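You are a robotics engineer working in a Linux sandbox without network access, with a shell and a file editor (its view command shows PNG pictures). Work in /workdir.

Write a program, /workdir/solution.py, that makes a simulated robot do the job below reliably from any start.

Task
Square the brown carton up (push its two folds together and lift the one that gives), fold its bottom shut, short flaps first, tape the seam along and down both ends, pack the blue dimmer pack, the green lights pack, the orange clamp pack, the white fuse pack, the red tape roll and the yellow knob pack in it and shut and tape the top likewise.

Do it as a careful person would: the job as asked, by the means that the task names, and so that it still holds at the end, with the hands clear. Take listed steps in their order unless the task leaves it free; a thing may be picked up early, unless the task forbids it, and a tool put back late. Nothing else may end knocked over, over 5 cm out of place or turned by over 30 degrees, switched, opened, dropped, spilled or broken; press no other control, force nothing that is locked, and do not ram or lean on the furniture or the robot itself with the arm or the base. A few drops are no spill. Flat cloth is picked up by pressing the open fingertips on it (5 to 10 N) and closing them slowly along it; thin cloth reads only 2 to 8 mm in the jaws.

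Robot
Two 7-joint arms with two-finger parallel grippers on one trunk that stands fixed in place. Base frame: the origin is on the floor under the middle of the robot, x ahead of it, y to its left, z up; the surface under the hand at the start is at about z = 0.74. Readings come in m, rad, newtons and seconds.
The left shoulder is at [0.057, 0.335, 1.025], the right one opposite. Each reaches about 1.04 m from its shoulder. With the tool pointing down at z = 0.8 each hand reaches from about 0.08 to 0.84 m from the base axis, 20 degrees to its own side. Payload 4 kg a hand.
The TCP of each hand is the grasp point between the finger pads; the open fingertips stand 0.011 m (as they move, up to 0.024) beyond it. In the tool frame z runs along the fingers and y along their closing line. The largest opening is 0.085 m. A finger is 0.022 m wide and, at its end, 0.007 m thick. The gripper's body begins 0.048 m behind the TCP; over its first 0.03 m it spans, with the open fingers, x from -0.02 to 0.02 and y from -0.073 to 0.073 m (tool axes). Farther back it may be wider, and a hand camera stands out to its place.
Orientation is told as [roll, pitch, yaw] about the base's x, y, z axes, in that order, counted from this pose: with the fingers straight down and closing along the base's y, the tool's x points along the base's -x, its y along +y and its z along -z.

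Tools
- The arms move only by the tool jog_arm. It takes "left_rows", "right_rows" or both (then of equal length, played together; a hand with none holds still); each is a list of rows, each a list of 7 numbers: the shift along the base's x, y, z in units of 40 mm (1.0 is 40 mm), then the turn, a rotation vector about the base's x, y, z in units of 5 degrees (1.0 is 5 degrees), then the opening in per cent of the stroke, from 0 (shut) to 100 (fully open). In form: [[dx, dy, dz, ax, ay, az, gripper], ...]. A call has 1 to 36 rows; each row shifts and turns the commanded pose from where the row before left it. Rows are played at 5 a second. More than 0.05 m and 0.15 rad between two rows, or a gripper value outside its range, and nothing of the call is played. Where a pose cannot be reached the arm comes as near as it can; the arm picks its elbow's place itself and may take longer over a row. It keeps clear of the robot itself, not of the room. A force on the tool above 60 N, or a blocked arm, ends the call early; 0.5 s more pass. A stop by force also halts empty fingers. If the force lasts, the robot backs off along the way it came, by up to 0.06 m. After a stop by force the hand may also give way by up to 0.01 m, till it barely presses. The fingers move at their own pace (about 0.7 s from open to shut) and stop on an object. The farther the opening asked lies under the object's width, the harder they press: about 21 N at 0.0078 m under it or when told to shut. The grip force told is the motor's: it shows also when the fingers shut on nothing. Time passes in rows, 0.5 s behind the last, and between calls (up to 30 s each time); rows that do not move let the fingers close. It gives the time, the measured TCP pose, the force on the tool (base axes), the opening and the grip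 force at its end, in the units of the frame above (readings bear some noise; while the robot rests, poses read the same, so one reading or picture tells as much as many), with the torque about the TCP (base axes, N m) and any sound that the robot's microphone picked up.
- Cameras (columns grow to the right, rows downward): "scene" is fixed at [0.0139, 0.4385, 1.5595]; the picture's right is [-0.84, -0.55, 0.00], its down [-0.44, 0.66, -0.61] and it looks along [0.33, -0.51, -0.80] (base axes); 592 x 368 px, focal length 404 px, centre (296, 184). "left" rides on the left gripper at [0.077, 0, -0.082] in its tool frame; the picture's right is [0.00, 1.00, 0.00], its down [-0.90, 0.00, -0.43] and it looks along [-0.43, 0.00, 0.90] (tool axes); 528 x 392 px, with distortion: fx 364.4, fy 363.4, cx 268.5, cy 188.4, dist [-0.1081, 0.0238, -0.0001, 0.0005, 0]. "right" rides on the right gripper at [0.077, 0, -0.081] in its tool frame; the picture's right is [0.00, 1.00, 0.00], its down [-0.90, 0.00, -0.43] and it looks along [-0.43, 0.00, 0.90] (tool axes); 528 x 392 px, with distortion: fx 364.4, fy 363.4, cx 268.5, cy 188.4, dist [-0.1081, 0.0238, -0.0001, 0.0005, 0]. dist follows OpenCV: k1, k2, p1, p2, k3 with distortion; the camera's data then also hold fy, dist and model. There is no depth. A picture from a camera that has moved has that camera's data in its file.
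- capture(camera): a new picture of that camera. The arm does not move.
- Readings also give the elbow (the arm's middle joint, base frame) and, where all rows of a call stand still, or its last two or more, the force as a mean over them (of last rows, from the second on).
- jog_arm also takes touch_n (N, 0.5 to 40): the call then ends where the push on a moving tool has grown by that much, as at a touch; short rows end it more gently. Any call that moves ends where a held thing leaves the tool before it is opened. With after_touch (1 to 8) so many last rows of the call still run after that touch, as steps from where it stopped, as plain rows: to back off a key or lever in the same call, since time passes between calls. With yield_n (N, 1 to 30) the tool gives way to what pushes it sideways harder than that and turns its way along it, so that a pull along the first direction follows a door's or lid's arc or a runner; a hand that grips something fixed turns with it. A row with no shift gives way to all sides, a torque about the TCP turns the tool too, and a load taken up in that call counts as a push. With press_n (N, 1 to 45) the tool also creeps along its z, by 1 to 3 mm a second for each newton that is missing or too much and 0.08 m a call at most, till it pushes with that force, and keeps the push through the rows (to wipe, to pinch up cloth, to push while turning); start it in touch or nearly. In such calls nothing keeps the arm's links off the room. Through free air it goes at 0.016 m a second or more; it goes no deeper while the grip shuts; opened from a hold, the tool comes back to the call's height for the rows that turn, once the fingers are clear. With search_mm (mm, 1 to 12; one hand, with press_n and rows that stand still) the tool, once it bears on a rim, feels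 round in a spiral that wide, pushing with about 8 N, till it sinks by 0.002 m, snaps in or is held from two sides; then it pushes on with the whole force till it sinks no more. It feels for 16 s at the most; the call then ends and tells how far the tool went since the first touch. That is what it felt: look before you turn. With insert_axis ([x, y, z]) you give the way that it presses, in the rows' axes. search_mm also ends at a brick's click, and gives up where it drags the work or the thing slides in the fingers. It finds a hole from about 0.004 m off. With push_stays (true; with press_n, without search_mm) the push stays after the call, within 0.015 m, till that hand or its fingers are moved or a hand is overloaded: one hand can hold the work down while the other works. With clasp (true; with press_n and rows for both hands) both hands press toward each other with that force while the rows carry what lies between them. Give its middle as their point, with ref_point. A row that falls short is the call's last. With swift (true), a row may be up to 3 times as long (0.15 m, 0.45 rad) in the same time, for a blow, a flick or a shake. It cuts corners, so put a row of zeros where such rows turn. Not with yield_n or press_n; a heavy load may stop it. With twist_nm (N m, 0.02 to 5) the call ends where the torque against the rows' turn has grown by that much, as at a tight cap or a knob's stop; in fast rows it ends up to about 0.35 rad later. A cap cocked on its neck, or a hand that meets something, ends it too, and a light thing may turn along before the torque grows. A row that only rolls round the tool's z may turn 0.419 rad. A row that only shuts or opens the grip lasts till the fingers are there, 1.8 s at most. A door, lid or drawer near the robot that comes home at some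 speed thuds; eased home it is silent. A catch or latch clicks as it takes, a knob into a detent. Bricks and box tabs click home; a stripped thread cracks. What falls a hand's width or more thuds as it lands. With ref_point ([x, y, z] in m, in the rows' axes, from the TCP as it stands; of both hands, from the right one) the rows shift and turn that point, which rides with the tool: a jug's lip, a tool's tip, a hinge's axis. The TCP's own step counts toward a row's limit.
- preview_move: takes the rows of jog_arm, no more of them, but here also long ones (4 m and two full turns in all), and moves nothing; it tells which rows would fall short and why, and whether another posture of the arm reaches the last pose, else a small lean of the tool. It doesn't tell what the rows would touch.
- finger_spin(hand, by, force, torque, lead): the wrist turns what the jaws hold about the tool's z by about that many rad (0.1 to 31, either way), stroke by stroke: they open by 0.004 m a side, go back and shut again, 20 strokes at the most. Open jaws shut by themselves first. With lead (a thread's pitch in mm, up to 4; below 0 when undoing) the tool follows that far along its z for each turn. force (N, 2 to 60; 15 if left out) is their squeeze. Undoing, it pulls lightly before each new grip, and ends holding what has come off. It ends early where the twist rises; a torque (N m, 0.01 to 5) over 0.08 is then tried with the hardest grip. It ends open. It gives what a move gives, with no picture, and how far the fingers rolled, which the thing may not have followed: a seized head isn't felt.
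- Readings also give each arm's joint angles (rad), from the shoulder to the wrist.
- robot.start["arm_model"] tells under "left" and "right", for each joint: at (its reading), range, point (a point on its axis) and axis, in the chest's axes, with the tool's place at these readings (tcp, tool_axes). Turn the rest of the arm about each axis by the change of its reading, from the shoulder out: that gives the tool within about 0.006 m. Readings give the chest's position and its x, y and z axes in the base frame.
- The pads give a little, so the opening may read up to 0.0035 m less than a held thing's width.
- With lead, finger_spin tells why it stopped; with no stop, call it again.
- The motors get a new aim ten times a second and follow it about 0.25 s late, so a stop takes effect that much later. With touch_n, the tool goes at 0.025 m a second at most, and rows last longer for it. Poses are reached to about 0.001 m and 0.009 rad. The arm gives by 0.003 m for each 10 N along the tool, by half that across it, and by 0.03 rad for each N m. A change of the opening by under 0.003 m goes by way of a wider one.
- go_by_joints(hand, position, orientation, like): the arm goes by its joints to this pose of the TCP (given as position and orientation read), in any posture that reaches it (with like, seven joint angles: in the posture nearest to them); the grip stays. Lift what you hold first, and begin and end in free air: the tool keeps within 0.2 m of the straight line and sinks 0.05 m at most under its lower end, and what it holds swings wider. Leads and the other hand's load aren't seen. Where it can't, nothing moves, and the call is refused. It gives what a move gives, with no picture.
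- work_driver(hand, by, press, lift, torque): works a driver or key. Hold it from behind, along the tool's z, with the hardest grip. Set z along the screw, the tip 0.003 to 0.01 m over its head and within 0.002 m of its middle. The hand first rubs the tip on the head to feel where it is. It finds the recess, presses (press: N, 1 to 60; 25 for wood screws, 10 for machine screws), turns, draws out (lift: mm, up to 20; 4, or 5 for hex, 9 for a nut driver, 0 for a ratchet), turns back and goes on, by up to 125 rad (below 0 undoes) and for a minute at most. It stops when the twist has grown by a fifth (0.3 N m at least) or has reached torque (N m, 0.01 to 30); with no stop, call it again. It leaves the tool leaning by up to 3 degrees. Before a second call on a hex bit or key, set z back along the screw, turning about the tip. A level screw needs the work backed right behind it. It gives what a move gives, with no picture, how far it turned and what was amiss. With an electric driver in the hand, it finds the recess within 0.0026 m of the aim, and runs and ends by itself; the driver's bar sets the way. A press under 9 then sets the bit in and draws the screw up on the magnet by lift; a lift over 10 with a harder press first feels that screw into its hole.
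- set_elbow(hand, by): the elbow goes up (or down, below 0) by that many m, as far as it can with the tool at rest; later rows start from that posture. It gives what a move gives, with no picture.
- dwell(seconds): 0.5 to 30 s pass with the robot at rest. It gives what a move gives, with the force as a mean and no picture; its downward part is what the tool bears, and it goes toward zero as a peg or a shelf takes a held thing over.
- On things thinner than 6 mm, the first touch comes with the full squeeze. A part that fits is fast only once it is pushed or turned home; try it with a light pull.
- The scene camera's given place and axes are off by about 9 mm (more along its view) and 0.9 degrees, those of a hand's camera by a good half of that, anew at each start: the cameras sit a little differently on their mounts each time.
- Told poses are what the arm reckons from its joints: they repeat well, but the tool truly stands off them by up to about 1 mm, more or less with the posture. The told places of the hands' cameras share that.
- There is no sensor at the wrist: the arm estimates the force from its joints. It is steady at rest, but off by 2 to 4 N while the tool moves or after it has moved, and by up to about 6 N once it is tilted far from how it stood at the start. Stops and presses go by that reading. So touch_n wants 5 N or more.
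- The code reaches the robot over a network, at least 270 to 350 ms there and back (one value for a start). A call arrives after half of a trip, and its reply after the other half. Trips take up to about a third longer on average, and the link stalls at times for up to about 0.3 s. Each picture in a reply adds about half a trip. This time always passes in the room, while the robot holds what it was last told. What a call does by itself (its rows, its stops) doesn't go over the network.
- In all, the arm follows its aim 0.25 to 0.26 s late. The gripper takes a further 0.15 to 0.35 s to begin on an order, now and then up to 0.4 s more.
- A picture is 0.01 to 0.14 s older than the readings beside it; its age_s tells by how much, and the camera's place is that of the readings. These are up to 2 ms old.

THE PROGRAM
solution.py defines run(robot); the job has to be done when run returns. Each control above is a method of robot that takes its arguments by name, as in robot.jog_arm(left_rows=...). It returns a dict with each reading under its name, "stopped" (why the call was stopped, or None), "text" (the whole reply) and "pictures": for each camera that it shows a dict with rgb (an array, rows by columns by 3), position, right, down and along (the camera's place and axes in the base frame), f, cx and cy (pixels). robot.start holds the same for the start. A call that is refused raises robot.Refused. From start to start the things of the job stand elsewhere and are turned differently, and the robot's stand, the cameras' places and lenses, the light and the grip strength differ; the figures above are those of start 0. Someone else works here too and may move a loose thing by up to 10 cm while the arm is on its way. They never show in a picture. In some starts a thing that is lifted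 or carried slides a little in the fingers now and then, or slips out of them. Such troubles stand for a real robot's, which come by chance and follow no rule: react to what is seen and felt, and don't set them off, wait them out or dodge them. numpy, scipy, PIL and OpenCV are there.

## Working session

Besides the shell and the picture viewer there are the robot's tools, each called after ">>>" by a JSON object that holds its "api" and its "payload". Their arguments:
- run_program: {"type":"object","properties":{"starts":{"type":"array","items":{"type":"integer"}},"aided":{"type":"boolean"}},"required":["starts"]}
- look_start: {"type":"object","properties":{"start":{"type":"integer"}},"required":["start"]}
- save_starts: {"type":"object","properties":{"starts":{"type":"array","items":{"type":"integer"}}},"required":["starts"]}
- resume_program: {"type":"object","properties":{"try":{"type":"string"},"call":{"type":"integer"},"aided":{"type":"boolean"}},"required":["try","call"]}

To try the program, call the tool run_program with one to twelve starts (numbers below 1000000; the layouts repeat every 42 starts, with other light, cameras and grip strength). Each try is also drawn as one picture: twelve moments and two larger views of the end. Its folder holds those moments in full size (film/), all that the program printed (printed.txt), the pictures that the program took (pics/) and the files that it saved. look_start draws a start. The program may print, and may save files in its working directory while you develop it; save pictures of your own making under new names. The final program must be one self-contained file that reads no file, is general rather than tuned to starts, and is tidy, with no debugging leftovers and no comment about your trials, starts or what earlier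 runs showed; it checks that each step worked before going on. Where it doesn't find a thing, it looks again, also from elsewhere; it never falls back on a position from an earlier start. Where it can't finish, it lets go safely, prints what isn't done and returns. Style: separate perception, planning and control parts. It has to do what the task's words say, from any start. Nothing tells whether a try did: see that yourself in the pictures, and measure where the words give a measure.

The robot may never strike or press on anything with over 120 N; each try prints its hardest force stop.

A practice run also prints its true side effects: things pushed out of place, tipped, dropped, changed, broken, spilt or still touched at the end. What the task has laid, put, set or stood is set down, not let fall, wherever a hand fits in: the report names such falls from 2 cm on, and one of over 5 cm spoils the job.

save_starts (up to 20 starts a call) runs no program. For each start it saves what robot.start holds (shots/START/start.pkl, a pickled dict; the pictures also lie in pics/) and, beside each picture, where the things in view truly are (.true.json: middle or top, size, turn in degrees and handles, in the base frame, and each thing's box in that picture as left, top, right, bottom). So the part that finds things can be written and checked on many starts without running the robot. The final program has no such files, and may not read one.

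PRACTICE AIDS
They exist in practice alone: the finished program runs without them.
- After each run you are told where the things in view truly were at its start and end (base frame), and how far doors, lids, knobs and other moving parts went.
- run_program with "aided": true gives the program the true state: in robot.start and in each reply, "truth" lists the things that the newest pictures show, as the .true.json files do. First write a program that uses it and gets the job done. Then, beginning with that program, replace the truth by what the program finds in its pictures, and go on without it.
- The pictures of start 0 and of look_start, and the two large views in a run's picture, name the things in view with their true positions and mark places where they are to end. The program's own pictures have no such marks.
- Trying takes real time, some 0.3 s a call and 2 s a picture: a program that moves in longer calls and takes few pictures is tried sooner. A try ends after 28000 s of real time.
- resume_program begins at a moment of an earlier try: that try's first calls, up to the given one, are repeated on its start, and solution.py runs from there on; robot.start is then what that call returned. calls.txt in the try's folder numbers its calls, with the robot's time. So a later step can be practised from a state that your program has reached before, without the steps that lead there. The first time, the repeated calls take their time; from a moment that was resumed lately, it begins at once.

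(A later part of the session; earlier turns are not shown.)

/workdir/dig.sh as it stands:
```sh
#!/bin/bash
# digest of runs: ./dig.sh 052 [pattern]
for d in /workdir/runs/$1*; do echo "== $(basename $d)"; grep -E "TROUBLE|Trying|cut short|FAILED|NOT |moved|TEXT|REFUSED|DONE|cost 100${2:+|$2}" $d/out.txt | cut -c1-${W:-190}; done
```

>>> {"api": "run_program", "payload": {"starts": [86,88,89,90,91,92,93,94,95], "aided": true}}

```text
start 86: the program ran to its end; ended at 1007 s after 336 calls; force stops 2, the hardest at 70 N; side effects: none; picture: runs/064_start86/film.png
truly, at the start (base frame, m): brown carton middle [0.528, -0.142, 0.742], turned -86.0 degrees; blue dimmer pack middle [0.577, 0.14, 0.771], turned -87.0 degrees; brown carton inside top [0.483, -0.145, 0.813], turned -86.0 degrees; green lights pack middle [0.578, 0.034, 0.771], turned -91.0 degrees; orange clamp pack middle [0.477, 0.138, 0.766], turned -92.0 degrees; white fuse pack middle [0.478, 0.032, 0.762], turned -85.0 degrees; red tape roll middle [0.379, 0.137, 0.76], turned -89.0 degrees; yellow knob pack middle [0.38, 0.031, 0.765], turned -93.0 degrees; brown carton back bottom flap middle [0.451, -0.287, 0.751], turned to 0.0 degrees (shut 90.0, open 0.0); brown carton back wall middle [0.537, -0.281, 0.751], turned to 178.0 degrees (shut 90.0, open 0.0); brown carton right bottom flap middle [0.457, -0.317, 0.744], turned to -0.0 degrees (shut 90.0, open 0.0); brown carton right wall middle [0.539, -0.311, 0.744], turned to 2.0 degrees (shut 90.0, open 0.0); brown carton front bottom flap middle [0.442, -0.147, 0.742], turned to 0.0 degrees (shut 90.0, open 0.0); brown carton left bottom flap middle [0.444, -0.117, 0.748], turned to 0.0 degrees (shut 90.0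, open 0.0); brown carton back top flap middle [0.623, -0.275, 0.751], turned to 0.0 degrees (shut 90.0, open 0.0); brown carton left wall middle [0.526, -0.112, 0.748], turned to 2.0 degrees (shut 90.0, open 0.0)
truly, at the end (base frame, m): brown carton middle [0.446, -0.131, 0.792], turned 29.0 degrees; blue tape gun middle [0.504, -0.599, 0.769], turned 15.0 degrees; brown carton left top flap middle [0.424, -0.225, 0.839], turned to 90.0 degrees (shut 90.0, open 0.0)
truly, parts that move: brown carton back bottom flap turns from 90 (shut) to 0 (open) degrees: 0 at the start, -20.3 to 90.3 on the way, 90 at the end; brown carton back wall turns from 90 (shut) to 0 (open) degrees: 178 at the start, 45 to 178 on the way, 90.6 at the end; brown carton right bottom flap turns from 90 (shut) to 0 (open) degrees: -0 at the start, -0 to 90.2 on the way, 89.7 at the end; brown carton right wall turns from 90 (shut) to 0 (open) degrees: 2 at the start, 2 to 135 on the way, 89.4 at the end; brown carton front bottom flap turns from 90 (shut) to 0 (open) degrees: 0 at the start, -21.6 to 90.4 on the way, 90 at the end; brown carton left bottom flap turns from 90 (shut) to 0 (open) degrees: 0 at the start, 0 to 90 on the way, 89.7 at the end; brown carton back top flap turns from 90 (shut) to 0 (open) degrees: 0 at the start, -20.4 to 90.3 on the way, 90.1 at the end; brown carton left wall turns from 90 (shut) to 0 (open) degrees: 2 at the start, 2 to 135 on the way, 89.4 at the end

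start 88: the program ran to its end; ended at 954 s after 314 calls; force stops 0; side effects: none; picture: runs/064_start88/film.png
truly, at the start (base frame, m): brown carton middle [0.392, -0.125, 0.742], turned -72.0 degrees; blue dimmer pack middle [0.54, 0.192, 0.771], turned -88.0 degrees; brown carton inside top [0.349, -0.139, 0.813], turned -72.0 degrees; green lights pack middle [0.54, 0.086, 0.771], turned -92.0 degrees; orange clamp pack middle [0.44, 0.192, 0.766], turned -93.0 degrees; white fuse pack middle [0.44, 0.086, 0.762], turned -86.0 degrees; yellow knob pack middle [0.342, 0.086, 0.765], turned -94.0 degrees; carton leaflet middle [0.692, -0.206, 0.873], turned -90.0 degrees; goods board middle [0.44, 0.14, 0.745], turned -90.0 degrees; brown carton back top flap middle [0.517, -0.232, 0.751], turned to 0.0 degrees (shut 90.0, open 0.0); brown carton back wall middle [0.434, -0.259, 0.751], turned to 178.0 degrees (shut 90.0, open 0.0); brown carton back bottom flap middle [0.352, -0.285, 0.751], turned to 0.0 degrees (shut 90.0, open 0.0); brown carton front top flap middle [0.474, -0.099, 0.742], turned to 0.0 degrees (shut 90.0, open 0.0); brown carton left top flap middle [0.461, -0.071, 0.748], turned to 0.0 degrees (shut 90.0, open 0.0); grey laundry basket middle [0.68, 0.375, 0.785], turned 180.0 degrees; blue t-shirt middle [0.703, 0.383, 0.788], its own corners (two of the hem, then the upper outer ends) [[0.694, 0.477, 0.748], [0.722, 0.373, 0.746], [0.573, 0.463, 0.756], [0.762, 0.452, 0.745]], the middle of its top edge [0.67, 0.272, 0.748], 12% lying open
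truly, at the end (base frame, m): brown carton middle [0.401, -0.095, 0.792], turned 41.0 degrees; blue tape gun middle [0.433, -0.555, 0.769], turned 5.0 degrees; goods board middle [0.44, 0.14, 0.745], turned -90.0 degrees; blue t-shirt middle [0.703, 0.383, 0.788], its own corners (two of the hem, then the upper outer ends) [[0.694, 0.477, 0.748], [0.722, 0.373, 0.746], [0.573, 0.463, 0.756], [0.762, 0.452, 0.745]], the middle of its top edge [0.67, 0.272, 0.748], 12% lying open; grey laundry basket middle [0.68, 0.375, 0.785], turned 180.0 degrees
truly, parts that move: brown carton back top flap turns from 90 (shut) to 0 (open) degrees: 0 at the start, -21 to 90.3 on the way, 90.1 at the end; brown carton back wall turns from 90 (shut) to 0 (open) degrees: 178 at the start, 45 to 178 on the way, 92.7 at the end; brown carton back bottom flap turns from 90 (shut) to 0 (open) degrees: 0 at the start, -21.7 to 90.3 on the way, 90 at the end; brown carton front top flap turns from 90 (shut) to 0 (open) degrees: 0 at the start, -18.4 to 90.3 on the way, 90.3 at the end; brown carton left top flap turns from 90 (shut) to 0 (open) degrees: 0 at the start, 0 to 95.6 on the way, 90 at the end; brown carton left wall turns from 90 (shut) to 0 (open) degrees: 2 at the start, 2 to 135 on the way, 87.3 at the end; brown carton left bottom flap turns from 90 (shut) to 0 (open) degrees: 0 at the start, 0 to 90.4 on the way, 89.7 at the end; brown carton front bottom flap turns from 90 (shut) to 0 (open) degrees: 0 at the start, -20.5 to 90.4 on the way, 90 at the end

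start 89: the program ran to its end; ended at 940 s after 315 calls; force stops 0; side effects: none; picture: runs/064_start89/film.png
truly, at the start (base frame, m): brown carton middle [0.35, -0.188, 0.742], turned -97.0 degrees; blue dimmer pack middle [0.49, 0.142, 0.771], turned -88.0 degrees; brown carton inside top [0.306, -0.183, 0.813], turned -97.0 degrees; green lights pack middle [0.49, 0.036, 0.771], turned -92.0 degrees; orange clamp pack middle [0.39, 0.142, 0.766], turned -93.0 degrees; white fuse pack middle [0.39, 0.036, 0.762], turned -86.0 degrees; red tape roll middle [0.292, 0.142, 0.76], turned -90.0 degrees; yellow knob pack middle [0.292, 0.036, 0.765], turned -94.0 degrees; carton leaflet middle [0.669, -0.265, 0.873], turned -93.0 degrees; brown carton front top flap middle [0.436, -0.199, 0.742], turned to 0.0 degrees (shut 90.0, open 0.0); brown carton left top flap middle [0.436, -0.169, 0.748], turned to 0.0 degrees (shut 90.0, open 0.0); brown carton back top flap middle [0.418, -0.338, 0.751], turned to 0.0 degrees (shut 90.0, open 0.0); goods board middle [0.39, 0.09, 0.745], turned -90.0 degrees; brown carton left wall middle [0.354, -0.158, 0.748], turned to 2.0 degrees (shut 90.0, open 0.0); brown carton back wall middle [0.332, -0.327, 0.751], turned to 178.0 degrees (shut 90.0, open 0.0); blue t-shirt middle [0.653, 0.333, 0.788], its own corners (two of the hem, then the upper outer ends) [[0.644, 0.427, 0.748], [0.672, 0.323, 0.746], [0.523, 0.413, 0.756], [0.712, 0.402, 0.745]], the middle of its top edge [0.62, 0.222, 0.748], 12% lying open
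truly, at the end (base frame, m): brown carton middle [0.366, -0.149, 0.792], turned 45.0 degrees; blue tape gun middle [0.406, -0.592, 0.769], turned -2.0 degrees
truly, parts that move: brown carton front top flap turns from 90 (shut) to 0 (open) degrees: 0 at the start, -21.3 to 90.3 on the way, 90.3 at the end; brown carton left top flap turns from 90 (shut) to 0 (open) degrees: 0 at the start, 0 to 94.7 on the way, 90 at the end; brown carton back top flap turns from 90 (shut) to 0 (open) degrees: 0 at the start, -19.7 to 90 on the way, 89.9 at the end; brown carton left wall turns from 90 (shut) to 0 (open) degrees: 2 at the start, 2 to 120.5 on the way, 87.3 at the end; brown carton back wall turns from 90 (shut) to 0 (open) degrees: 178 at the start, 59.5 to 178 on the way, 92.7 at the end; brown carton back bottom flap turns from 90 (shut) to 0 (open) degrees: 0 at the start, -22 to 90.3 on the way, 90 at the end; brown carton left bottom flap turns from 90 (shut) to 0 (open) degrees: 0 at the start, 0 to 90.9 on the way, 89.7 at the end; brown carton front bottom flap turns from 90 (shut) to 0 (open) degrees: 0 at the start, -21 to 90.4 on the way, 90 at the end

start 90: the program ran to its end; ended at 932 s after 318 calls; force stops 0; side effects: none; picture: runs/064_start90/film.png
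truly, at the start (base frame, m): brown carton middle [0.462, -0.147, 0.742], turned -104.0 degrees; blue dimmer pack middle [0.59, 0.192, 0.771], turned -88.0 degrees; brown carton inside top [0.419, -0.137, 0.813], turned -104.0 degrees; green lights pack middle [0.59, 0.086, 0.771], turned -92.0 degrees; orange clamp pack middle [0.49, 0.192, 0.766], turned -93.0 degrees; white fuse pack middle [0.49, 0.086, 0.762], turned -86.0 degrees; red tape roll middle [0.392, 0.192, 0.76], turned -90.0 degrees; yellow knob pack middle [0.392, 0.086, 0.765], turned -94.0 degrees; goods board middle [0.49, 0.14, 0.745], turned -90.0 degrees; brown carton back wall middle [0.429, -0.283, 0.751], turned to 178.0 degrees (shut 90.0, open 0.0); brown carton left wall middle [0.469, -0.118, 0.748], turned to 2.0 degrees (shut 90.0, open 0.0); brown carton left bottom flap middle [0.389, -0.098, 0.748], turned to 0.0 degrees (shut 90.0, open 0.0); brown carton back bottom flap middle [0.345, -0.263, 0.751], turned to 0.0 degrees (shut 90.0, open 0.0); brown carton front bottom flap middle [0.378, -0.127, 0.742], turned to 0.0 degrees (shut 90.0, open 0.0); brown carton right wall middle [0.422, -0.313, 0.744], turned to 2.0 degrees (shut 90.0, open 0.0); brown carton right bottom flap middle [0.342, -0.293, 0.744], turned to -0.0 degrees (shut 90.0, open 0.0)
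truly, at the end (base frame, m): brown carton middle [0.388, -0.094, 0.792], turned 46.0 degrees; blue tape gun middle [0.498, -0.522, 0.769], turned 5.0 degrees
truly, parts that move: brown carton back wall turns from 90 (shut) to 0 (open) degrees: 178 at the start, 45 to 178 on the way, 91.2 at the end; brown carton left wall turns from 90 (shut) to 0 (open) degrees: 2 at the start, 2 to 135 on the way, 88.8 at the end; brown carton left bottom flap turns from 90 (shut) to 0 (open) degrees: 0 at the start, 0 to 90.2 on the way, 89.7 at the end; brown carton back bottom flap turns from 90 (shut) to 0 (open) degrees: 0 at the start, -21.6 to 90.3 on the way, 90 at the end; brown carton front bottom flap turns from 90 (shut) to 0 (open) degrees: 0 at the start, -20.6 to 90.4 on the way, 90 at the end; brown carton right wall turns from 90 (shut) to 0 (open) degrees: 2 at the start, 2 to 135 on the way, 88.8 at the end; brown carton right bottom flap turns from 90 (shut) to 0 (open) degrees: -0 at the start, -0 to 92.7 on the way, 89.7 at the end; brown carton back top flap turns from 90 (shut) to 0 (open) degrees: 0 at the start, -19.6 to 90.3 on the way, 90.1 at the end

start 91: the program ran to its end; ended at 1110 s after 368 calls; force stops 0; side effects: none; picture: runs/064_start91/film.png
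truly, at the start (base frame, m): brown carton middle [0.385, -0.265, 0.742], turned -114.0 degrees; blue dimmer pack middle [0.371, 0.009, 0.771], turned 179.0 degrees; brown carton inside top [0.345, -0.247, 0.813], turned -114.0 degrees; green lights pack middle [0.265, 0.014, 0.771], turned 175.0 degrees; orange clamp pack middle [0.377, 0.109, 0.766], turned 174.0 degrees; white fuse pack middle [0.271, 0.114, 0.762], turned -179.0 degrees; red tape roll middle [0.382, 0.207, 0.76], turned 177.0 degrees; yellow knob pack middle [0.276, 0.212, 0.765], turned 173.0 degrees; carton leaflet middle [0.667, -0.32, 0.873], turned -91.0 degrees; brown carton front top flap middle [0.464, -0.301, 0.742], turned to 0.0 degrees (shut 90.0, open 0.0); brown carton left top flap middle [0.473, -0.272, 0.748], turned to 0.0 degrees (shut 90.0, open 0.0); brown carton back top flap middle [0.406, -0.428, 0.751], turned to 0.0 degrees (shut 90.0, open 0.0); brown carton left wall middle [0.398, -0.238, 0.748], turned to 2.0 degrees (shut 90.0, open 0.0); brown carton back wall middle [0.327, -0.392, 0.751], turned to 178.0 degrees (shut 90.0, open 0.0); goods board middle [0.325, 0.112, 0.745], turned 177.0 degrees; brown carton left bottom flap middle [0.323, -0.204, 0.748], turned to 0.0 degrees (shut 90.0, open 0.0)
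truly, at the end (base frame, m): brown carton middle [0.341, -0.197, 0.792], turned 50.0 degrees; blue tape gun middle [0.401, -0.653, 0.769], turned 14.0 degrees; blue t-shirt middle [0.652, 0.283, 0.788], its own corners (two of the hem, then the upper outer ends) [[0.644, 0.378, 0.748], [0.671, 0.273, 0.746], [0.523, 0.364, 0.756], [0.712, 0.353, 0.745]], the middle of its top edge [0.62, 0.173, 0.748], 12% lying open; grey laundry basket middle [0.63, 0.275, 0.785], turned -180.0 degrees
truly, parts that move: brown carton front top flap turns from 90 (shut) to 0 (open) degrees: 0 at the start, -20.8 to 90.3 on the way, 90.3 at the end; brown carton left top flap turns from 90 (shut) to 0 (open) degrees: 0 at the start, 0 to 94.9 on the way, 90 at the end; brown carton back top flap turns from 90 (shut) to 0 (open) degrees: 0 at the start, -21.7 to 90.3 on the way, 90.1 at the end; brown carton left wall turns from 90 (shut) to 0 (open) degrees: 2 at the start, 2 to 135 on the way, 88.4 at the end; brown carton back wall turns from 90 (shut) to 0 (open) degrees: 178 at the start, 45 to 178 on the way, 91.6 at the end; brown carton left bottom flap turns from 90 (shut) to 0 (open) degrees: 0 at the start, 0 to 93.6 on the way, 89.7 at the end; brown carton back bottom flap turns from 90 (shut) to 0 (open) degrees: 0 at the start, -21.6 to 90.3 on the way, 90 at the end; brown carton front bottom flap turns from 90 (shut) to 0 (open) degrees: 0 at the start, -20.6 to 90.4 on the way, 90 at the end

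start 92: the program ran to its end; ended at 467 s after 162 calls; force stops 1, the hardest at 66 N; side effects: none; picture: runs/064_start92/film.png
truly, at the start (base frame, m): blue dimmer pack middle [0.454, 0.163, 0.771], turned -170.0 degrees; brown carton inside top [0.348, -0.145, 0.813], turned -71.0 degrees; green lights pack middle [0.349, 0.149, 0.771], turned -174.0 degrees; orange clamp pack middle [0.44, 0.262, 0.766], turned -175.0 degrees; white fuse pack middle [0.335, 0.248, 0.762], turned -168.0 degrees; red tape roll middle [0.427, 0.359, 0.76], turned -172.0 degrees; yellow knob pack middle [0.322, 0.345, 0.765], turned -176.0 degrees; blue t-shirt middle [0.702, 0.384, 0.788], its own corners (two of the hem, then the upper outer ends) [[0.694, 0.478, 0.748], [0.721, 0.373, 0.746], [0.573, 0.464, 0.756], [0.762, 0.453, 0.745]], the middle of its top edge [0.67, 0.273, 0.748], 12% lying open; grey laundry basket middle [0.68, 0.375, 0.785], turned -180.0 degrees; goods board middle [0.389, 0.255, 0.745], turned -172.0 degrees; brown carton left wall middle [0.381, -0.102, 0.748], turned to 2.0 degrees (shut 90.0, open 0.0); brown carton left top flap middle [0.458, -0.075, 0.748], turned to 0.0 degrees (shut 90.0, open 0.0); brown carton back wall middle [0.436, -0.263, 0.751], turned to 178.0 degrees (shut 90.0, open 0.0); brown carton front top flap middle [0.472, -0.102, 0.742], turned to 0.0 degrees (shut 90.0, open 0.0); brown carton back top flap middle [0.518, -0.234, 0.751], turned to 0.0 degrees (shut 90.0, open 0.0); brown carton left bottom flap middle [0.303, -0.129, 0.748], turned to 0.0 degrees (shut 90.0, open 0.0)
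truly, at the end (base frame, m): brown carton middle [0.421, -0.035, 0.861], turned -153.0 degrees; blue dimmer pack middle [0.454, 0.163, 0.771], turned -170.0 degrees; brown carton inside top [0.454, -0.099, 0.906], turned -153.0 degrees; green lights pack middle [0.349, 0.149, 0.771], turned -174.0 degrees; orange clamp pack middle [0.44, 0.262, 0.766], turned -175.0 degrees; white fuse pack middle [0.335, 0.248, 0.762], turned -168.0 degrees; red tape roll middle [0.427, 0.359, 0.76], turned -172.0 degrees; yellow knob pack middle [0.322, 0.345, 0.765], turned -176.0 degrees; blue tape gun middle [0.458, -0.614, 0.769], turned 38.0 degrees; goods board middle [0.389, 0.255, 0.745], turned -172.0 degrees; blue t-shirt middle [0.702, 0.384, 0.788], its own corners (two of the hem, then the upper outer ends) [[0.694, 0.478, 0.748], [0.721, 0.373, 0.746], [0.573, 0.464, 0.756], [0.762, 0.453, 0.745]], the middle of its top edge [0.67, 0.273, 0.748], 12% lying open
truly, parts that move: brown carton left wall turns from 90 (shut) to 0 (open) degrees: 2 at the start, 2 to 135 on the way, 89.2 at the end; brown carton left top flap turns from 90 (shut) to 0 (open) degrees: 0 at the start, 0 to 0 on the way, -0 at the end; brown carton back wall turns from 90 (shut) to 0 (open) degrees: 178 at the start, 45 to 178 on the way, 90.8 at the end; brown carton front top flap turns from 90 (shut) to 0 (open) degrees: 0 at the start, -0.8 to 1.1 on the way, 0.8 at the end; brown carton back top flap turns from 90 (shut) to 0 (open) degrees: 0 at the start, -0.5 to 1.7 on the way, 0.6 at the end; brown carton left bottom flap turns from 90 (shut) to 0 (open) degrees: 0 at the start, 0 to 87.1 on the way, 87.1 at the end; brown carton front bottom flap turns from 90 (shut) to 0 (open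) degrees: 0 at the start, -22.7 to 47.3 on the way, 47.3 at the end; brown carton back bottom flap turns from 90 (shut) to 0 (open) degrees: 0 at the start, -20.2 to 47.5 on the way, 47.5 at the end

start 93: the program ran to its end; ended at 745 s after 258 calls; force stops 0; side effects: ct gun is still touched; picture: runs/064_start93/film.png
truly, at the start (base frame, m): brown carton middle [0.411, -0.164, 0.742], turned -86.0 degrees; blue dimmer pack middle [0.54, 0.192, 0.771], turned -88.0 degrees; brown carton inside top [0.366, -0.168, 0.813], turned -86.0 degrees; green lights pack middle [0.54, 0.086, 0.771], turned -92.0 degrees; orange clamp pack middle [0.44, 0.192, 0.766], turned -93.0 degrees; white fuse pack middle [0.44, 0.086, 0.762], turned -86.0 degrees; red tape roll middle [0.342, 0.192, 0.76], turned -90.0 degrees; yellow knob pack middle [0.342, 0.086, 0.765], turned -94.0 degrees; brown carton back top flap middle [0.507, -0.298, 0.751], turned to 0.0 degrees (shut 90.0, open 0.0); brown carton back wall middle [0.421, -0.304, 0.751], turned to 178.0 degrees (shut 90.0, open 0.0); goods board middle [0.44, 0.14, 0.745], turned -90.0 degrees; carton leaflet middle [0.708, -0.195, 0.873], turned -87.0 degrees; brown carton front top flap middle [0.497, -0.158, 0.742], turned to 0.0 degrees (shut 90.0, open 0.0); brown carton left top flap middle [0.491, -0.128, 0.748], turned to 0.0 degrees (shut 90.0, open 0.0); brown carton back bottom flap middle [0.335, -0.31, 0.751], turned to 0.0 degrees (shut 90.0, open 0.0); brown carton left wall middle [0.409, -0.134, 0.748], turned to 2.0 degrees (shut 90.0, open 0.0)
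truly, at the end (base frame, m): brown carton middle [0.424, -0.045, 0.861], turned -154.0 degrees; blue dimmer pack middle [0.54, 0.192, 0.771], turned -88.0 degrees; brown carton inside top [0.456, -0.11, 0.906], turned -154.0 degrees; green lights pack middle [0.54, 0.086, 0.771], turned -92.0 degrees; orange clamp pack middle [0.44, 0.192, 0.766], turned -93.0 degrees; white fuse pack middle [0.44, 0.086, 0.762], turned -86.0 degrees; red tape roll middle [0.342, 0.192, 0.76], turned -90.0 degrees; yellow knob pack middle [0.342, 0.086, 0.765], turned -94.0 degrees; blue tape gun middle [0.459, -0.56, 0.954], turned 12.0 degrees; brown carton back wall middle [0.485, -0.176, 0.861], turned to 91.0 degrees (shut 90.0, open 0.0); goods board middle [0.44, 0.14, 0.745], turned -90.0 degrees; brown carton back bottom flap middle [0.474, -0.152, 0.937], turned to 46.7 degrees (shut 90.0, open 0.0); brown carton right wall middle [0.363, -0.155, 0.861], turned to 89.0 degrees (shut 90.0, open 0.0)
truly, parts that move: brown carton back top flap turns from 90 (shut) to 0 (open) degrees: 0 at the start, -0.1 to 0.7 on the way, -0.1 at the end; brown carton back wall turns from 90 (shut) to 0 (open) degrees: 178 at the start, 46.1 to 178 on the way, 91 at the end; brown carton front top flap turns from 90 (shut) to 0 (open) degrees: 0 at the start, 0 to 1.3 on the way, 1.3 at the end; brown carton left top flap turns from 90 (shut) to 0 (open) degrees: 0 at the start, 0 to 0 on the way, -0 at the end; brown carton back bottom flap turns from 90 (shut) to 0 (open) degrees: 0 at the start, -21.2 to 46.7 on the way, 46.7 at the end; brown carton left wall turns from 90 (shut) to 0 (open) degrees: 2 at the start, 2 to 133.9 on the way, 89 at the end; brown carton left bottom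 flap turns from 90 (shut) to 0 (open) degrees: 0 at the start, -0.8 to 87.3 on the way, 87.3 at the end; brown carton front bottom flap turns from 90 (shut) to 0 (open) degrees: 0 at the start, -20.8 to 46.9 on the way, 46.9 at the end

start 94: the program ran to its end; ended at 1083 s after 376 calls; force stops 2, the hardest at 85 N; side effects: none; picture: runs/064_start94/film.png
truly, at the start (base frame, m): brown carton middle [0.357, -0.136, 0.742], turned -97.0 degrees; blue dimmer pack middle [0.501, 0.144, 0.771], turned -87.0 degrees; brown carton inside top [0.312, -0.13, 0.814], turned -97.0 degrees; green lights pack middle [0.504, 0.038, 0.771], turned -91.0 degrees; orange clamp pack middle [0.401, 0.141, 0.766], turned -92.0 degrees; white fuse pack middle [0.404, 0.035, 0.762], turned -85.0 degrees; red tape roll middle [0.303, 0.139, 0.76], turned -89.0 degrees; yellow knob pack middle [0.306, 0.033, 0.765], turned -93.0 degrees; brown carton back top flap middle [0.425, -0.285, 0.751], turned to 0.0 degrees (shut 90.0, open 0.0); carton leaflet middle [0.654, -0.248, 0.873], turned -89.0 degrees; brown carton back wall middle [0.339, -0.274, 0.751], turned to 178.0 degrees (shut 90.0, open 0.0); brown carton front top flap middle [0.442, -0.146, 0.742], turned to -0.0 degrees (shut 90.0, open 0.0); brown carton left top flap middle [0.442, -0.116, 0.748], turned to 0.0 degrees (shut 90.0, open 0.0); goods board middle [0.402, 0.089, 0.745], turned -89.0 degrees; brown carton back bottom flap middle [0.253, -0.263, 0.751], turned to 0.0 degrees (shut 90.0, open 0.0); brown carton left wall middle [0.36, -0.106, 0.748], turned to 2.0 degrees (shut 90.0, open 0.0)
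truly, at the end (base frame, m): brown carton middle [0.371, -0.145, 0.792], turned 45.0 degrees; blue tape gun middle [0.409, -0.561, 0.769], turned -5.0 degrees
truly, parts that move: brown carton back top flap turns from 90 (shut) to 0 (open) degrees: 0 at the start, -20.7 to 90.3 on the way, 90.1 at the end; brown carton back wall turns from 90 (shut) to 0 (open) degrees: 178 at the start, 45 to 178 on the way, 92.3 at the end; brown carton front top flap turns from 90 (shut) to 0 (open) degrees: -0 at the start, -20.2 to 90.3 on the way, 90.3 at the end; brown carton left top flap turns from 90 (shut) to 0 (open) degrees: 0 at the start, 0 to 95.8 on the way, 90 at the end; brown carton back bottom flap turns from 90 (shut) to 0 (open) degrees: 0 at the start, -22.8 to 90.3 on the way, 90 at the end; brown carton left wall turns from 90 (shut) to 0 (open) degrees: 2 at the start, 2 to 135 on the way, 87.7 at the end; brown carton left bottom flap turns from 90 (shut) to 0 (open) degrees: 0 at the start, 0 to 93.1 on the way, 89.7 at the end; brown carton front bottom flap turns from 90 (shut) to 0 (open) degrees: -0 at the start, -20.3 to 90.4 on the way, 90 at the end

start 95: the program ran to its end; ended at 1026 s after 347 calls; force stops 0; side effects: none; picture: runs/064_start95/film.png
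truly, at the start (base frame, m): blue dimmer pack middle [0.49, 0.092, 0.771], turned -88.0 degrees; brown carton inside top [0.319, -0.234, 0.813], turned -85.0 degrees; green lights pack middle [0.49, -0.014, 0.771], turned -92.0 degrees; orange clamp pack middle [0.39, 0.092, 0.766], turned -93.0 degrees; white fuse pack middle [0.39, -0.014, 0.762], turned -86.0 degrees; red tape roll middle [0.292, 0.092, 0.76], turned -90.0 degrees; yellow knob pack middle [0.292, -0.014, 0.765], turned -94.0 degrees; goods board middle [0.39, 0.04, 0.745], turned -90.0 degrees; carton leaflet middle [0.65, -0.291, 0.873], turned -86.0 degrees; blue t-shirt middle [0.652, 0.283, 0.788], its own corners (two of the hem, then the upper outer ends) [[0.644, 0.378, 0.748], [0.671, 0.273, 0.746], [0.523, 0.364, 0.756], [0.712, 0.353, 0.745]], the middle of its top edge [0.62, 0.173, 0.748], 12% lying open; grey laundry basket middle [0.63, 0.275, 0.785], turned -180.0 degrees; brown carton back top flap middle [0.462, -0.363, 0.751], turned to 0.0 degrees (shut 90.0, open 0.0); brown carton back wall middle [0.376, -0.37, 0.751], turned to 178.0 degrees (shut 90.0, open 0.0); brown carton front top flap middle [0.45, -0.223, 0.742], turned to 0.0 degrees (shut 90.0, open 0.0); blue tape gun middle [0.409, -0.639, 0.769], turned -7.0 degrees; brown carton back bottom flap middle [0.29, -0.377, 0.751], turned to 0.0 degrees (shut 90.0, open 0.0)
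truly, at the end (base frame, m): brown carton middle [0.365, -0.199, 0.792], turned 39.0 degrees; blue tape gun middle [0.4, -0.635, 0.769], turned -7.0 degrees; blue t-shirt middle [0.652, 0.283, 0.788], its own corners (two of the hem, then the upper outer ends) [[0.644, 0.378, 0.748], [0.671, 0.273, 0.746], [0.523, 0.364, 0.756], [0.712, 0.353, 0.745]], the middle of its top edge [0.62, 0.173, 0.748], 12% lying open; grey laundry basket middle [0.63, 0.275, 0.785], turned -180.0 degrees
truly, parts that move: brown carton back top flap turns from 90 (shut) to 0 (open) degrees: 0 at the start, -18 to 90.3 on the way, 90 at the end; brown carton back wall turns from 90 (shut) to 0 (open) degrees: 178 at the start, 45 to 178 on the way, 92.6 at the end; brown carton front top flap turns from 90 (shut) to 0 (open) degrees: 0 at the start, -21.6 to 90.4 on the way, 90.3 at the end; brown carton back bottom flap turns from 90 (shut) to 0 (open) degrees: 0 at the start, -21.1 to 90.3 on the way, 90 at the end; brown carton left top flap turns from 90 (shut) to 0 (open) degrees: 0 at the start, 0 to 94.3 on the way, 90 at the end; brown carton left wall turns from 90 (shut) to 0 (open) degrees: 2 at the start, 2 to 135 on the way, 87.4 at the end; brown carton front bottom flap turns from 90 (shut) to 0 (open) degrees: 0 at the start, -19.8 to 90.4 on the way, 90 at the end; brown carton left bottom flap turns from 90 (shut) to 0 (open) degrees: 0 at the start, 0 to 90.2 on the way, 89.7 at the end
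```

```bash
cd /workdir && W=190 ./dig.sh 064 "GRIP|SEAM|FALLEN|INSIDE|no fallen" | grep -v "left the tool\|heard: snap"
```

```text
== 064_start86
[25 67s] moved FLAT 5 e0.41 c1.11 s0.67 true [ 3.3  0.7  0.  -0.5]
[32 88s] moved FLAT 7 e0.42 c1.21 s0.76 true [-2.   1.   0.   0.2]
[51 167s] moved LYING 7 e0.27 c1.10 s0.71 true [-1.3 -9.6  0.   0.3]
[59 194s] NOT FOUND LYING l [ 0.398 -0.376] 84 off 78 e0.12 c0.91 s0.93 [2 2 1 2 0] err [ -63.3 -206.1    0.    -0.3] 
  [90] TEXT ['stopped in row 11 (right hand): the force on the tool passed its limit at 67 N (the readings are from after the stop); the commanded pose is now the m']
Trying again to fold the long bottom flaps: an arm was stopped: stopped in row 11 (right hand): the force on the tool passed its limit at 67 N (the readings are from after the stop); the com
[90 299s] TROUBLE ['fold', 'push_long_bottom_flaps', 'play']
[94 303s] moved BOTTOM_BEGUN 11 e0.29 c1.11 s0.75 true [-3.4  8.7  0.   0. ]
  [95] TEXT ['stopped in row 11 (right hand): the force on the tool passed its limit at 70 N (the readings are from after the stop); the commanded pose is now the m']
Trying again to fold the long bottom flaps: an arm was stopped: stopped in row 11 (right hand): the force on the tool passed its limit at 70 N (the readings are from after the stop); the com
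[95 307s] TROUBLE ['fold', 'push_long_bottom_flaps', 'play']
[99 311s] moved BOTTOM_BEGUN 15 e0.28 c1.06 s0.74 true [-9.4 11.2  0.   0.5]
[127 386s] GRIP [-0.  0. -2.] 2.8 0
[145 436s] GRIP [-1.  0. -3.] 4.5 0
[155 464s] SEAM 1.00
[219 677s] moved OPEN 11 e0.29 c0.85 s0.47 true [-0.8  2.6  0.   0.1]
[306 919s] GRIP [-1.  0. -1.] 2.1 0
[323 966s] GRIP [-1.  0. -2.] 3.8 0
[332 990s] SEAM 1.00
[336 1007s] DONE
== 064_start88
[45 160s] moved LYING 11 e0.36 c1.15 s0.64 true [-1.6 -5.   0.   0.1]
[54 186s] NOT FOUND LYING l [ 0.381 -0.364] 86 off 72 e0.13 c0.93 s0.84 [0 1 0 0 0] err [ -50.4 -244.9    0.     1.1] 
[115 370s] GRIP [ 0.  0. -1.] 2.0 0
[132 415s] GRIP [-0.  0. -2.] 3.3 0
[139 435s] SEAM 1.00
[158 500s] NOT FOUND BOTTOM_TAPED r [ 0.442 -0.099] 1 off 89 e0.14 c0.69 s1.00 [ 0 90 90 90 90] err [12.4 19.9  0.   5.7] 
[282 855s] GRIP [-0.  0. -1.] 1.0 0
[298 900s] GRIP [-1.  0. -2.] 2.3 0
[305 923s] SEAM 1.00
[314 954s] DONE
== 064_start89
[22 65s]   plan push_folds lay_ready 2.0s cost 100.0 []
[45 158s] moved LYING 14 e0.29 c1.12 s0.69 true [ -1.  -10.2   0.    0.5]
[50 171s] moved LYING 9 e0.30 c1.12 s0.65 true [-1.  -7.4  0.   0.3]
[114 365s] GRIP [ 1.  0. -1.] 1.4 0
[131 410s] GRIP [ 0.  0. -1.] 3.0 0
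[138 430s] SEAM 1.00
[284 851s] GRIP [ 1.  0. -1.] 1.3 0
[302 897s] GRIP [ 1.  0. -2.] 2.8 0
[309 918s] SEAM 1.00
[315 940s] DONE
== 064_start90
[44 142s] moved LYING 7 e0.33 c1.08 s0.63 true [-1.5 -7.4  0.   0.2]
[52 168s] NOT FOUND LYING l [ 0.446 -0.166] 86 off 125 e0.13 c0.95 s1.00 [-2  4  0 -1 -2] err [  7.4 -49.2   0.    1. ] 
[112 350s] GRIP [-1.  0. -1.] 1.6 0
[130 397s] GRIP [-2.  0. -2.] 3.6 0
[137 418s] SEAM 1.00
[157 485s] NOT FOUND BOTTOM_TAPED r [ 0.483 -0.107] 1 off 110 e0.14 c0.72 s0.97 [-2 90 90 90 90] err [29.1 35.9  0.   6.2] 
[286 846s] GRIP [-1.  0. -2.] 2.2 0
[305 893s] GRIP [-1.  0. -2.] 3.2 0
[312 913s] SEAM 1.00
[318 932s] DONE
== 064_start91
[27 70s] moved FLAT 6 e0.42 c1.02 s0.52 true [ 1.8 -2.   0.  -0.4]
[35 96s] moved FLAT 6 e0.40 c1.16 s0.77 true [ 0.6 -1.5  0.   0. ]
[49 161s] moved LYING 19 e0.26 c1.18 s0.61 true [-0.8 -7.8  0.   0. ]
[115 344s] GRIP [ 0.  0. -1.] 1.0 0
[133 390s] GRIP [-0.  0. -1.] 2.6 0
[143 419s] SEAM 1.00
[162 485s] NOT FOUND BOTTOM_TAPED l [ 0.387 -0.171] 2 off 102 e0.11 c0.63 s1.00 [-3 90 90 90 90] err [ 5.8 -8.2  0.   7.3] 
[173 540s]   plan turn_over swing_to 17.1s cost 100.0 []
[175 564s] moved OPEN inf e0.12 c1.08 s0.50
[177 569s] NOT FOUND OPEN l [ 0.358 -0.179] 34 off 29 e0.15 c0.92 s0.99 [-1 -2  0  0 12] 
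[179 573s]   plan turn_over swing_to 16.7s cost 100.0 []
[181 594s] moved OPEN 17 e0.15 c1.08 s0.53
Trying again to turn the carton over: the left hand has lost its hold.
[184 609s] TROUBLE ['turn_over', 'swing_to', 'grasp', '<lambda>', 'check_hold']
  [185] TEXT ['right hand out of reach, approached as far as the arm can: row 4 (row 4: joint 6, 7 at its end (1 is at the shoulder); short by 0.007 m and 0.0 rad)']
Trying again to pack the white fuse pack: the left hand has lost its hold.
[243 781s] TROUBLE ['pack', 'take', 'grip', 'grasp', '<lambda>', 'check_hold']
[246 784s] moved white fuse pa 63 e0.49 c0.81 s0.83 true [-3.  63.8  0.  -1.5]
[337 1022s] GRIP [-1.  0. -1.] 1.7 0
[355 1067s] GRIP [-1.  0. -1.] 2.7 0
[362 1088s] SEAM 1.00
[368 1110s] DONE
== 064_start92
[47 158s] moved LYING 2 e0.29 c1.22 s0.65 true [-1.  -8.5  0.   0.2]
[53 177s] NOT FOUND LYING r [ 0.531 -0.168] 83 off 196 e0.14 c0.96 s0.54 [ 2  0 -2  0 -6] err [ 60.3 -70.2   0.   -1.7] 
  [87] TEXT ['stopped in row 11 (right hand): the force on the tool passed its limit at 66 N (the readings are from after the stop); the commanded pose is now the m']
Trying again to fold the long bottom flaps: an arm was stopped: stopped in row 11 (right hand): the force on the tool passed its limit at 66 N (the readings are from after the stop); the com
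[87 277s] TROUBLE ['fold', 'push_long_bottom_flaps', 'play']
[91 281s] moved BOTTOM_BEGUN 26 e0.26 c1.06 s0.69 true [-15.3   6.2   0.    4.8]
[112 345s]   plan do tape 2.5s cost 100.0 []
[113 350s]   plan do tape 0.9s cost 100.0 []
Trying again to tape the bottom: the arms find no way to do it.
[113 350s] TROUBLE ['tape', 'reach_for', 'approach']
[128 385s]   plan do tape 0.8s cost 100.0 []
[129 387s]   plan do tape 0.9s cost 100.0 []
Trying again to tape the bottom: the arms find no way to do it.
[129 387s] TROUBLE ['tape', 'reach_for', 'approach']
[144 422s]   plan do tape 0.9s cost 100.0 []
[145 425s]   plan do tape 0.9s cost 100.0 []
Trying again to tape the bottom: the arms find no way to do it.
[145 425s] TROUBLE ['tape', 'reach_for', 'approach']
[160 459s]   plan do tape 1.2s cost 100.0 []
[161 462s]   plan do tape 1.2s cost 100.0 []
Trying again to tape the bottom: the arms find no way to do it.
[161 462s] TROUBLE ['tape', 'reach_for', 'approach']
[162 466s] FAILED (Lost('the right hand has lost its hold'), ['do', 'recover', 'draw_back', 'move', 'play', '<lambda>', 'check_hold'])
== 064_start93
[25 72s] moved FLAT 4 e0.42 c1.17 s0.77 true [ 0.7 -0.7  0.   0.2]
[44 155s] NOT FOUND LYING r [ 0.389 -0.207] 90 off 109 e0.12 c1.05 s0.88 [ 0  1  0  0 -6] err [-83.7 -38.2   0.    5.2] 
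[75 241s] NOT FOUND TUBE r [ 0.356 -0.12 ] 11 off 137 e0.13 c0.99 s0.84 [ 0  0 -2  0  4] err [-14.9  37.8   0.  -22.8] 
[77 248s] NOT FOUND TUBE r [ 0.39 -0.15] 33 off 69 e0.15 c0.94 s1.00 [ 2 -1  0  0  8] err [19.2  7.7  0.  -0.6] 
Trying again to stand it bottom up: the carton does not come to where it can be shut.
[81 265s] TROUBLE ['stand_up', 'swing_to']
[83 284s] moved TUBE 19 e0.17 c1.20 s0.59 true [24.5 10.1  0.   0.3]
[85 289s] NOT FOUND TUBE l [ 0.392 -0.149] 34 off 5 e0.13 c0.92 s0.94 [ 1  1  0 -1  7] err [20.9  9.3  0.  -0.4] 
[87 293s] NOT FOUND TUBE l [ 0.394 -0.15 ] 34 off 4 e0.14 c0.91 s0.94 [ 1  0 -1  1  8] err [22.5  8.3  0.  -0.1] 
[91 305s] moved TUBE 23 e0.17 c1.04 s0.67 true [25.3 10.9  0.   0.5]
[100 324s] NOT FOUND TUBE l [ 0.401 -0.151] 38 off 9 e0.14 c0.83 s0.91 [ 0 -4  1  0  1] err [ -9.8 -13.1   0.   -2.1] 
[104 337s] moved TUBE inf e0.13 c1.03 s0.68 true [-18.  -14.3   0.    0.4]
[108 346s] NOT FOUND TUBE l [ 0.393 -0.109] 22 off 1 e0.13 c0.94 s1.00 [ 1  0  3 36  4] err [-17.2  28.6   0.  -18.9] 
[114 368s] moved TUBE 11 e0.19 c1.18 s0.59 true [19.4 11.4  0.  -0.7]
[121 382s] NOT FOUND TUBE l [ 0.409 -0.14 ] 36 off 41 e0.15 c0.83 s0.94 [ 2 -3  2 -1  0] err [-8.5 -7.1  0.  -3.3] 
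[127 404s] moved TUBE inf e0.09 c1.16 s0.60 true [-12.9 -14.9   0.   -0.9]
[131 413s] NOT FOUND TUBE l [ 0.402 -0.106] 22 off 1 e0.13 c0.95 s1.00 [ 0  0  4 34  0] err [-15.3  26.8   0.  -18.1] 
[137 436s] moved TUBE 137 e0.17 c1.00 s0.70 true [ -9.8 -13.5   0.   -0.3]
[150 466s] moved TUBE 4 e0.25 c0.76 s0.66 true [-10.2 -11.9   0.    0.1]
[157 488s] NOT FOUND TUBE l [ 0.496 -0.308] -1 off 149 e0.08 c0.93 s0.98 [-1  4  1  0 -3] err [  46.  -197.3    0.   -35.2] 
[164 513s] moved TUBE 23 e0.30 c0.95 s0.48 true [-8.6 -5.6  0.  -0.3]
[193 602s]   plan do tape 0.8s cost 100.0 []
[194 606s]   plan do tape 0.9s cost 100.0 []
Trying again to tape the bottom: the arms find no way to do it.
[194 606s] TROUBLE ['tape', 'reach_for', 'approach']
[209 638s]   plan do tape 0.9s cost 100.0 []
[210 640s]   plan do tape 0.9s cost 100.0 []
Trying again to tape the bottom: the arms find no way to do it.
[210 640s] TROUBLE ['tape', 'reach_for', 'approach']
[225 672s]   plan do tape 0.8s cost 100.0 []
[226 675s]   plan do tape 0.8s cost 100.0 []
Trying again to tape the bottom: the arms find no way to do it.
[226 675s] TROUBLE ['tape', 'reach_for', 'approach']
[241 707s]   plan do tape 0.9s cost 100.0 []
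[242 709s]   plan do tape 0.9s cost 100.0 []
Trying again to tape the bottom: the arms find no way to do it.
[242 709s] TROUBLE ['tape', 'reach_for', 'approach']
[257 742s]   plan do tape 0.9s cost 100.0 []
[258 744s]   plan do tape 0.9s cost 100.0 []
[258 744s] FAILED (Trouble('the arms find no way to do it'), ['do', 'tape', 'reach_for', 'approach'])
== 064_start94
[22 62s]   plan push_folds lay_ready 1.9s cost 100.0 []
[29 82s] moved FLAT 10 e0.41 c1.09 s0.55 true [ 0.6 -3.7  0.  -0.6]
[42 110s] moved FLAT 4 e0.48 c1.20 s0.76 true [-3.2 -2.8  0.  -0. ]
[67 205s] NOT FOUND LYING l [ 0.354 -0.215] 85 off 102 e0.15 c0.93 s1.00 [ 0  4  0  3 11] err [-69.6 -42.1   0.   -0.1] 
[100 324s] moved TUBE 9 e0.40 c0.92 s0.50 true [ 3.2 -1.8  0.  -2.9]
  [103] TEXT ['stopped in row 9 (right hand): the force on the tool passed its limit at 85 N (the readings are from after the stop); the commanded pose is now the me']
Trying again to fold the short bottom flaps: an arm was stopped: stopped in row 9 (right hand): the force on the tool passed its limit at 85 N (the readings are from after the stop); the com
[103 332s] TROUBLE ['fold', 'push_short_flaps', 'play']
[107 335s] moved TUBE 14 e0.25 c0.95 s0.53 true [-2.8 -2.3  0.  -0.5]
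[109 340s] NOT FOUND TUBE l [ 0.366 -0.173] 35 off 71 e0.10 c0.98 s0.99 [0 0 0 3 0] err [-47.7  -9.1   0.  -12.8] 
[114 352s] moved TUBE 17 e0.31 c0.96 s0.51 true [ -4.  -10.3   0.   -0.1]
  [122] TEXT ['stopped in row 10 (right hand): the force on the tool passed its limit at 67 N (the readings are from after the stop); the commanded pose is now the m']
Trying again to fold the short bottom flaps: an arm was stopped: stopped in row 10 (right hand): the force on the tool passed its limit at 67 N (the readings are from after the stop); the co
[122 371s] TROUBLE ['fold', 'push_short_flaps', 'play']
[126 375s] moved TUBE 7 e0.43 c0.93 s0.53 true [-5.5  4.9  0.  -0.1]
[157 464s] GRIP [-1.  0.  2.] -2.9 0
[175 509s] GRIP [-2.  0.  2.] 0.9 0
[182 528s] SEAM 1.00
[204 596s] NOT FOUND BOTTOM_TAPED l [ 0.397 -0.179] 50 off 34 e0.06 c0.72 s0.95 [ 0 90 90 90 90] err [ 15.1 -10.2   0.   55. ] 
Trying again to turn the carton over: the left hand has lost its hold.
[210 630s] TROUBLE ['turn_over', 'swing_to', 'play', '<lambda>', 'check_hold']
  [211] TEXT ['right hand out of reach, approached as far as the arm can: row 4 (row 4: joint 6, 7 at its end (1 is at the shoulder); short by 0.008 m and 0.0 rad)']
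[211 631s]   plan turn_over swing_to 14.7s cost 100.0 []
[213 657s] moved OPEN inf e0.06 c1.30 s0.52 true [-12.5  18.2   1.5 -30. ]
[344 996s] GRIP [0. 0. 1.] -3.2 0
[363 1042s] GRIP [-1.  0.  2.] 0.2 0
[370 1062s] SEAM 1.00
[376 1083s] DONE
== 064_start95
[25 76s] moved FLAT 6 e0.49 c1.19 s0.77 true [-2.4 -0.3  0.   0.1]
[55 179s] NOT FOUND LYING l [ 0.395 -0.27 ] 85 off 115 e0.14 c0.92 s0.95 [0 3 1 0 0] err [ -8.3 -48.4   0.   -0.3] 
[70 222s] moved TUBE 26 e0.34 c0.78 s0.64 true [11.  -3.5  0.   4.7]
[117 364s] GRIP [ 1. -0. -2.] 0.7 0
[133 409s] GRIP [ 1.  0. -2.] 2.5 0
[143 436s] SEAM 1.00
[162 506s] NOT FOUND BOTTOM_TAPED r [ 0.389 -0.207] 1 off 73 e0.12 c0.69 s0.96 [-2 90 90 90 90] err [ 5.6 35.   0.   5.9] 
Trying again to pack the white fuse pack: the right hand has lost its hold.
[226 704s] TROUBLE ['pack', 'take', 'grip', 'grasp', '<lambda>', 'check_hold']
[229 708s] moved white fuse pa 74 e0.55 c0.61 s1.00 true [-64.2 -33.9   0.   -3.4]
[229 708s]   plan look_at look_down 5.4s cost 100.0 []
[262 790s] moved OPEN 87 e0.20 c0.92 s0.50 true [ 1.3  2.8  0.  -0.5]
[316 942s] GRIP [ 1.  0. -1.] 1.7 0
[334 988s] GRIP [ 1.  0. -2.] 3.0 0
[341 1008s] SEAM 1.00
[347 1026s] DONE
```

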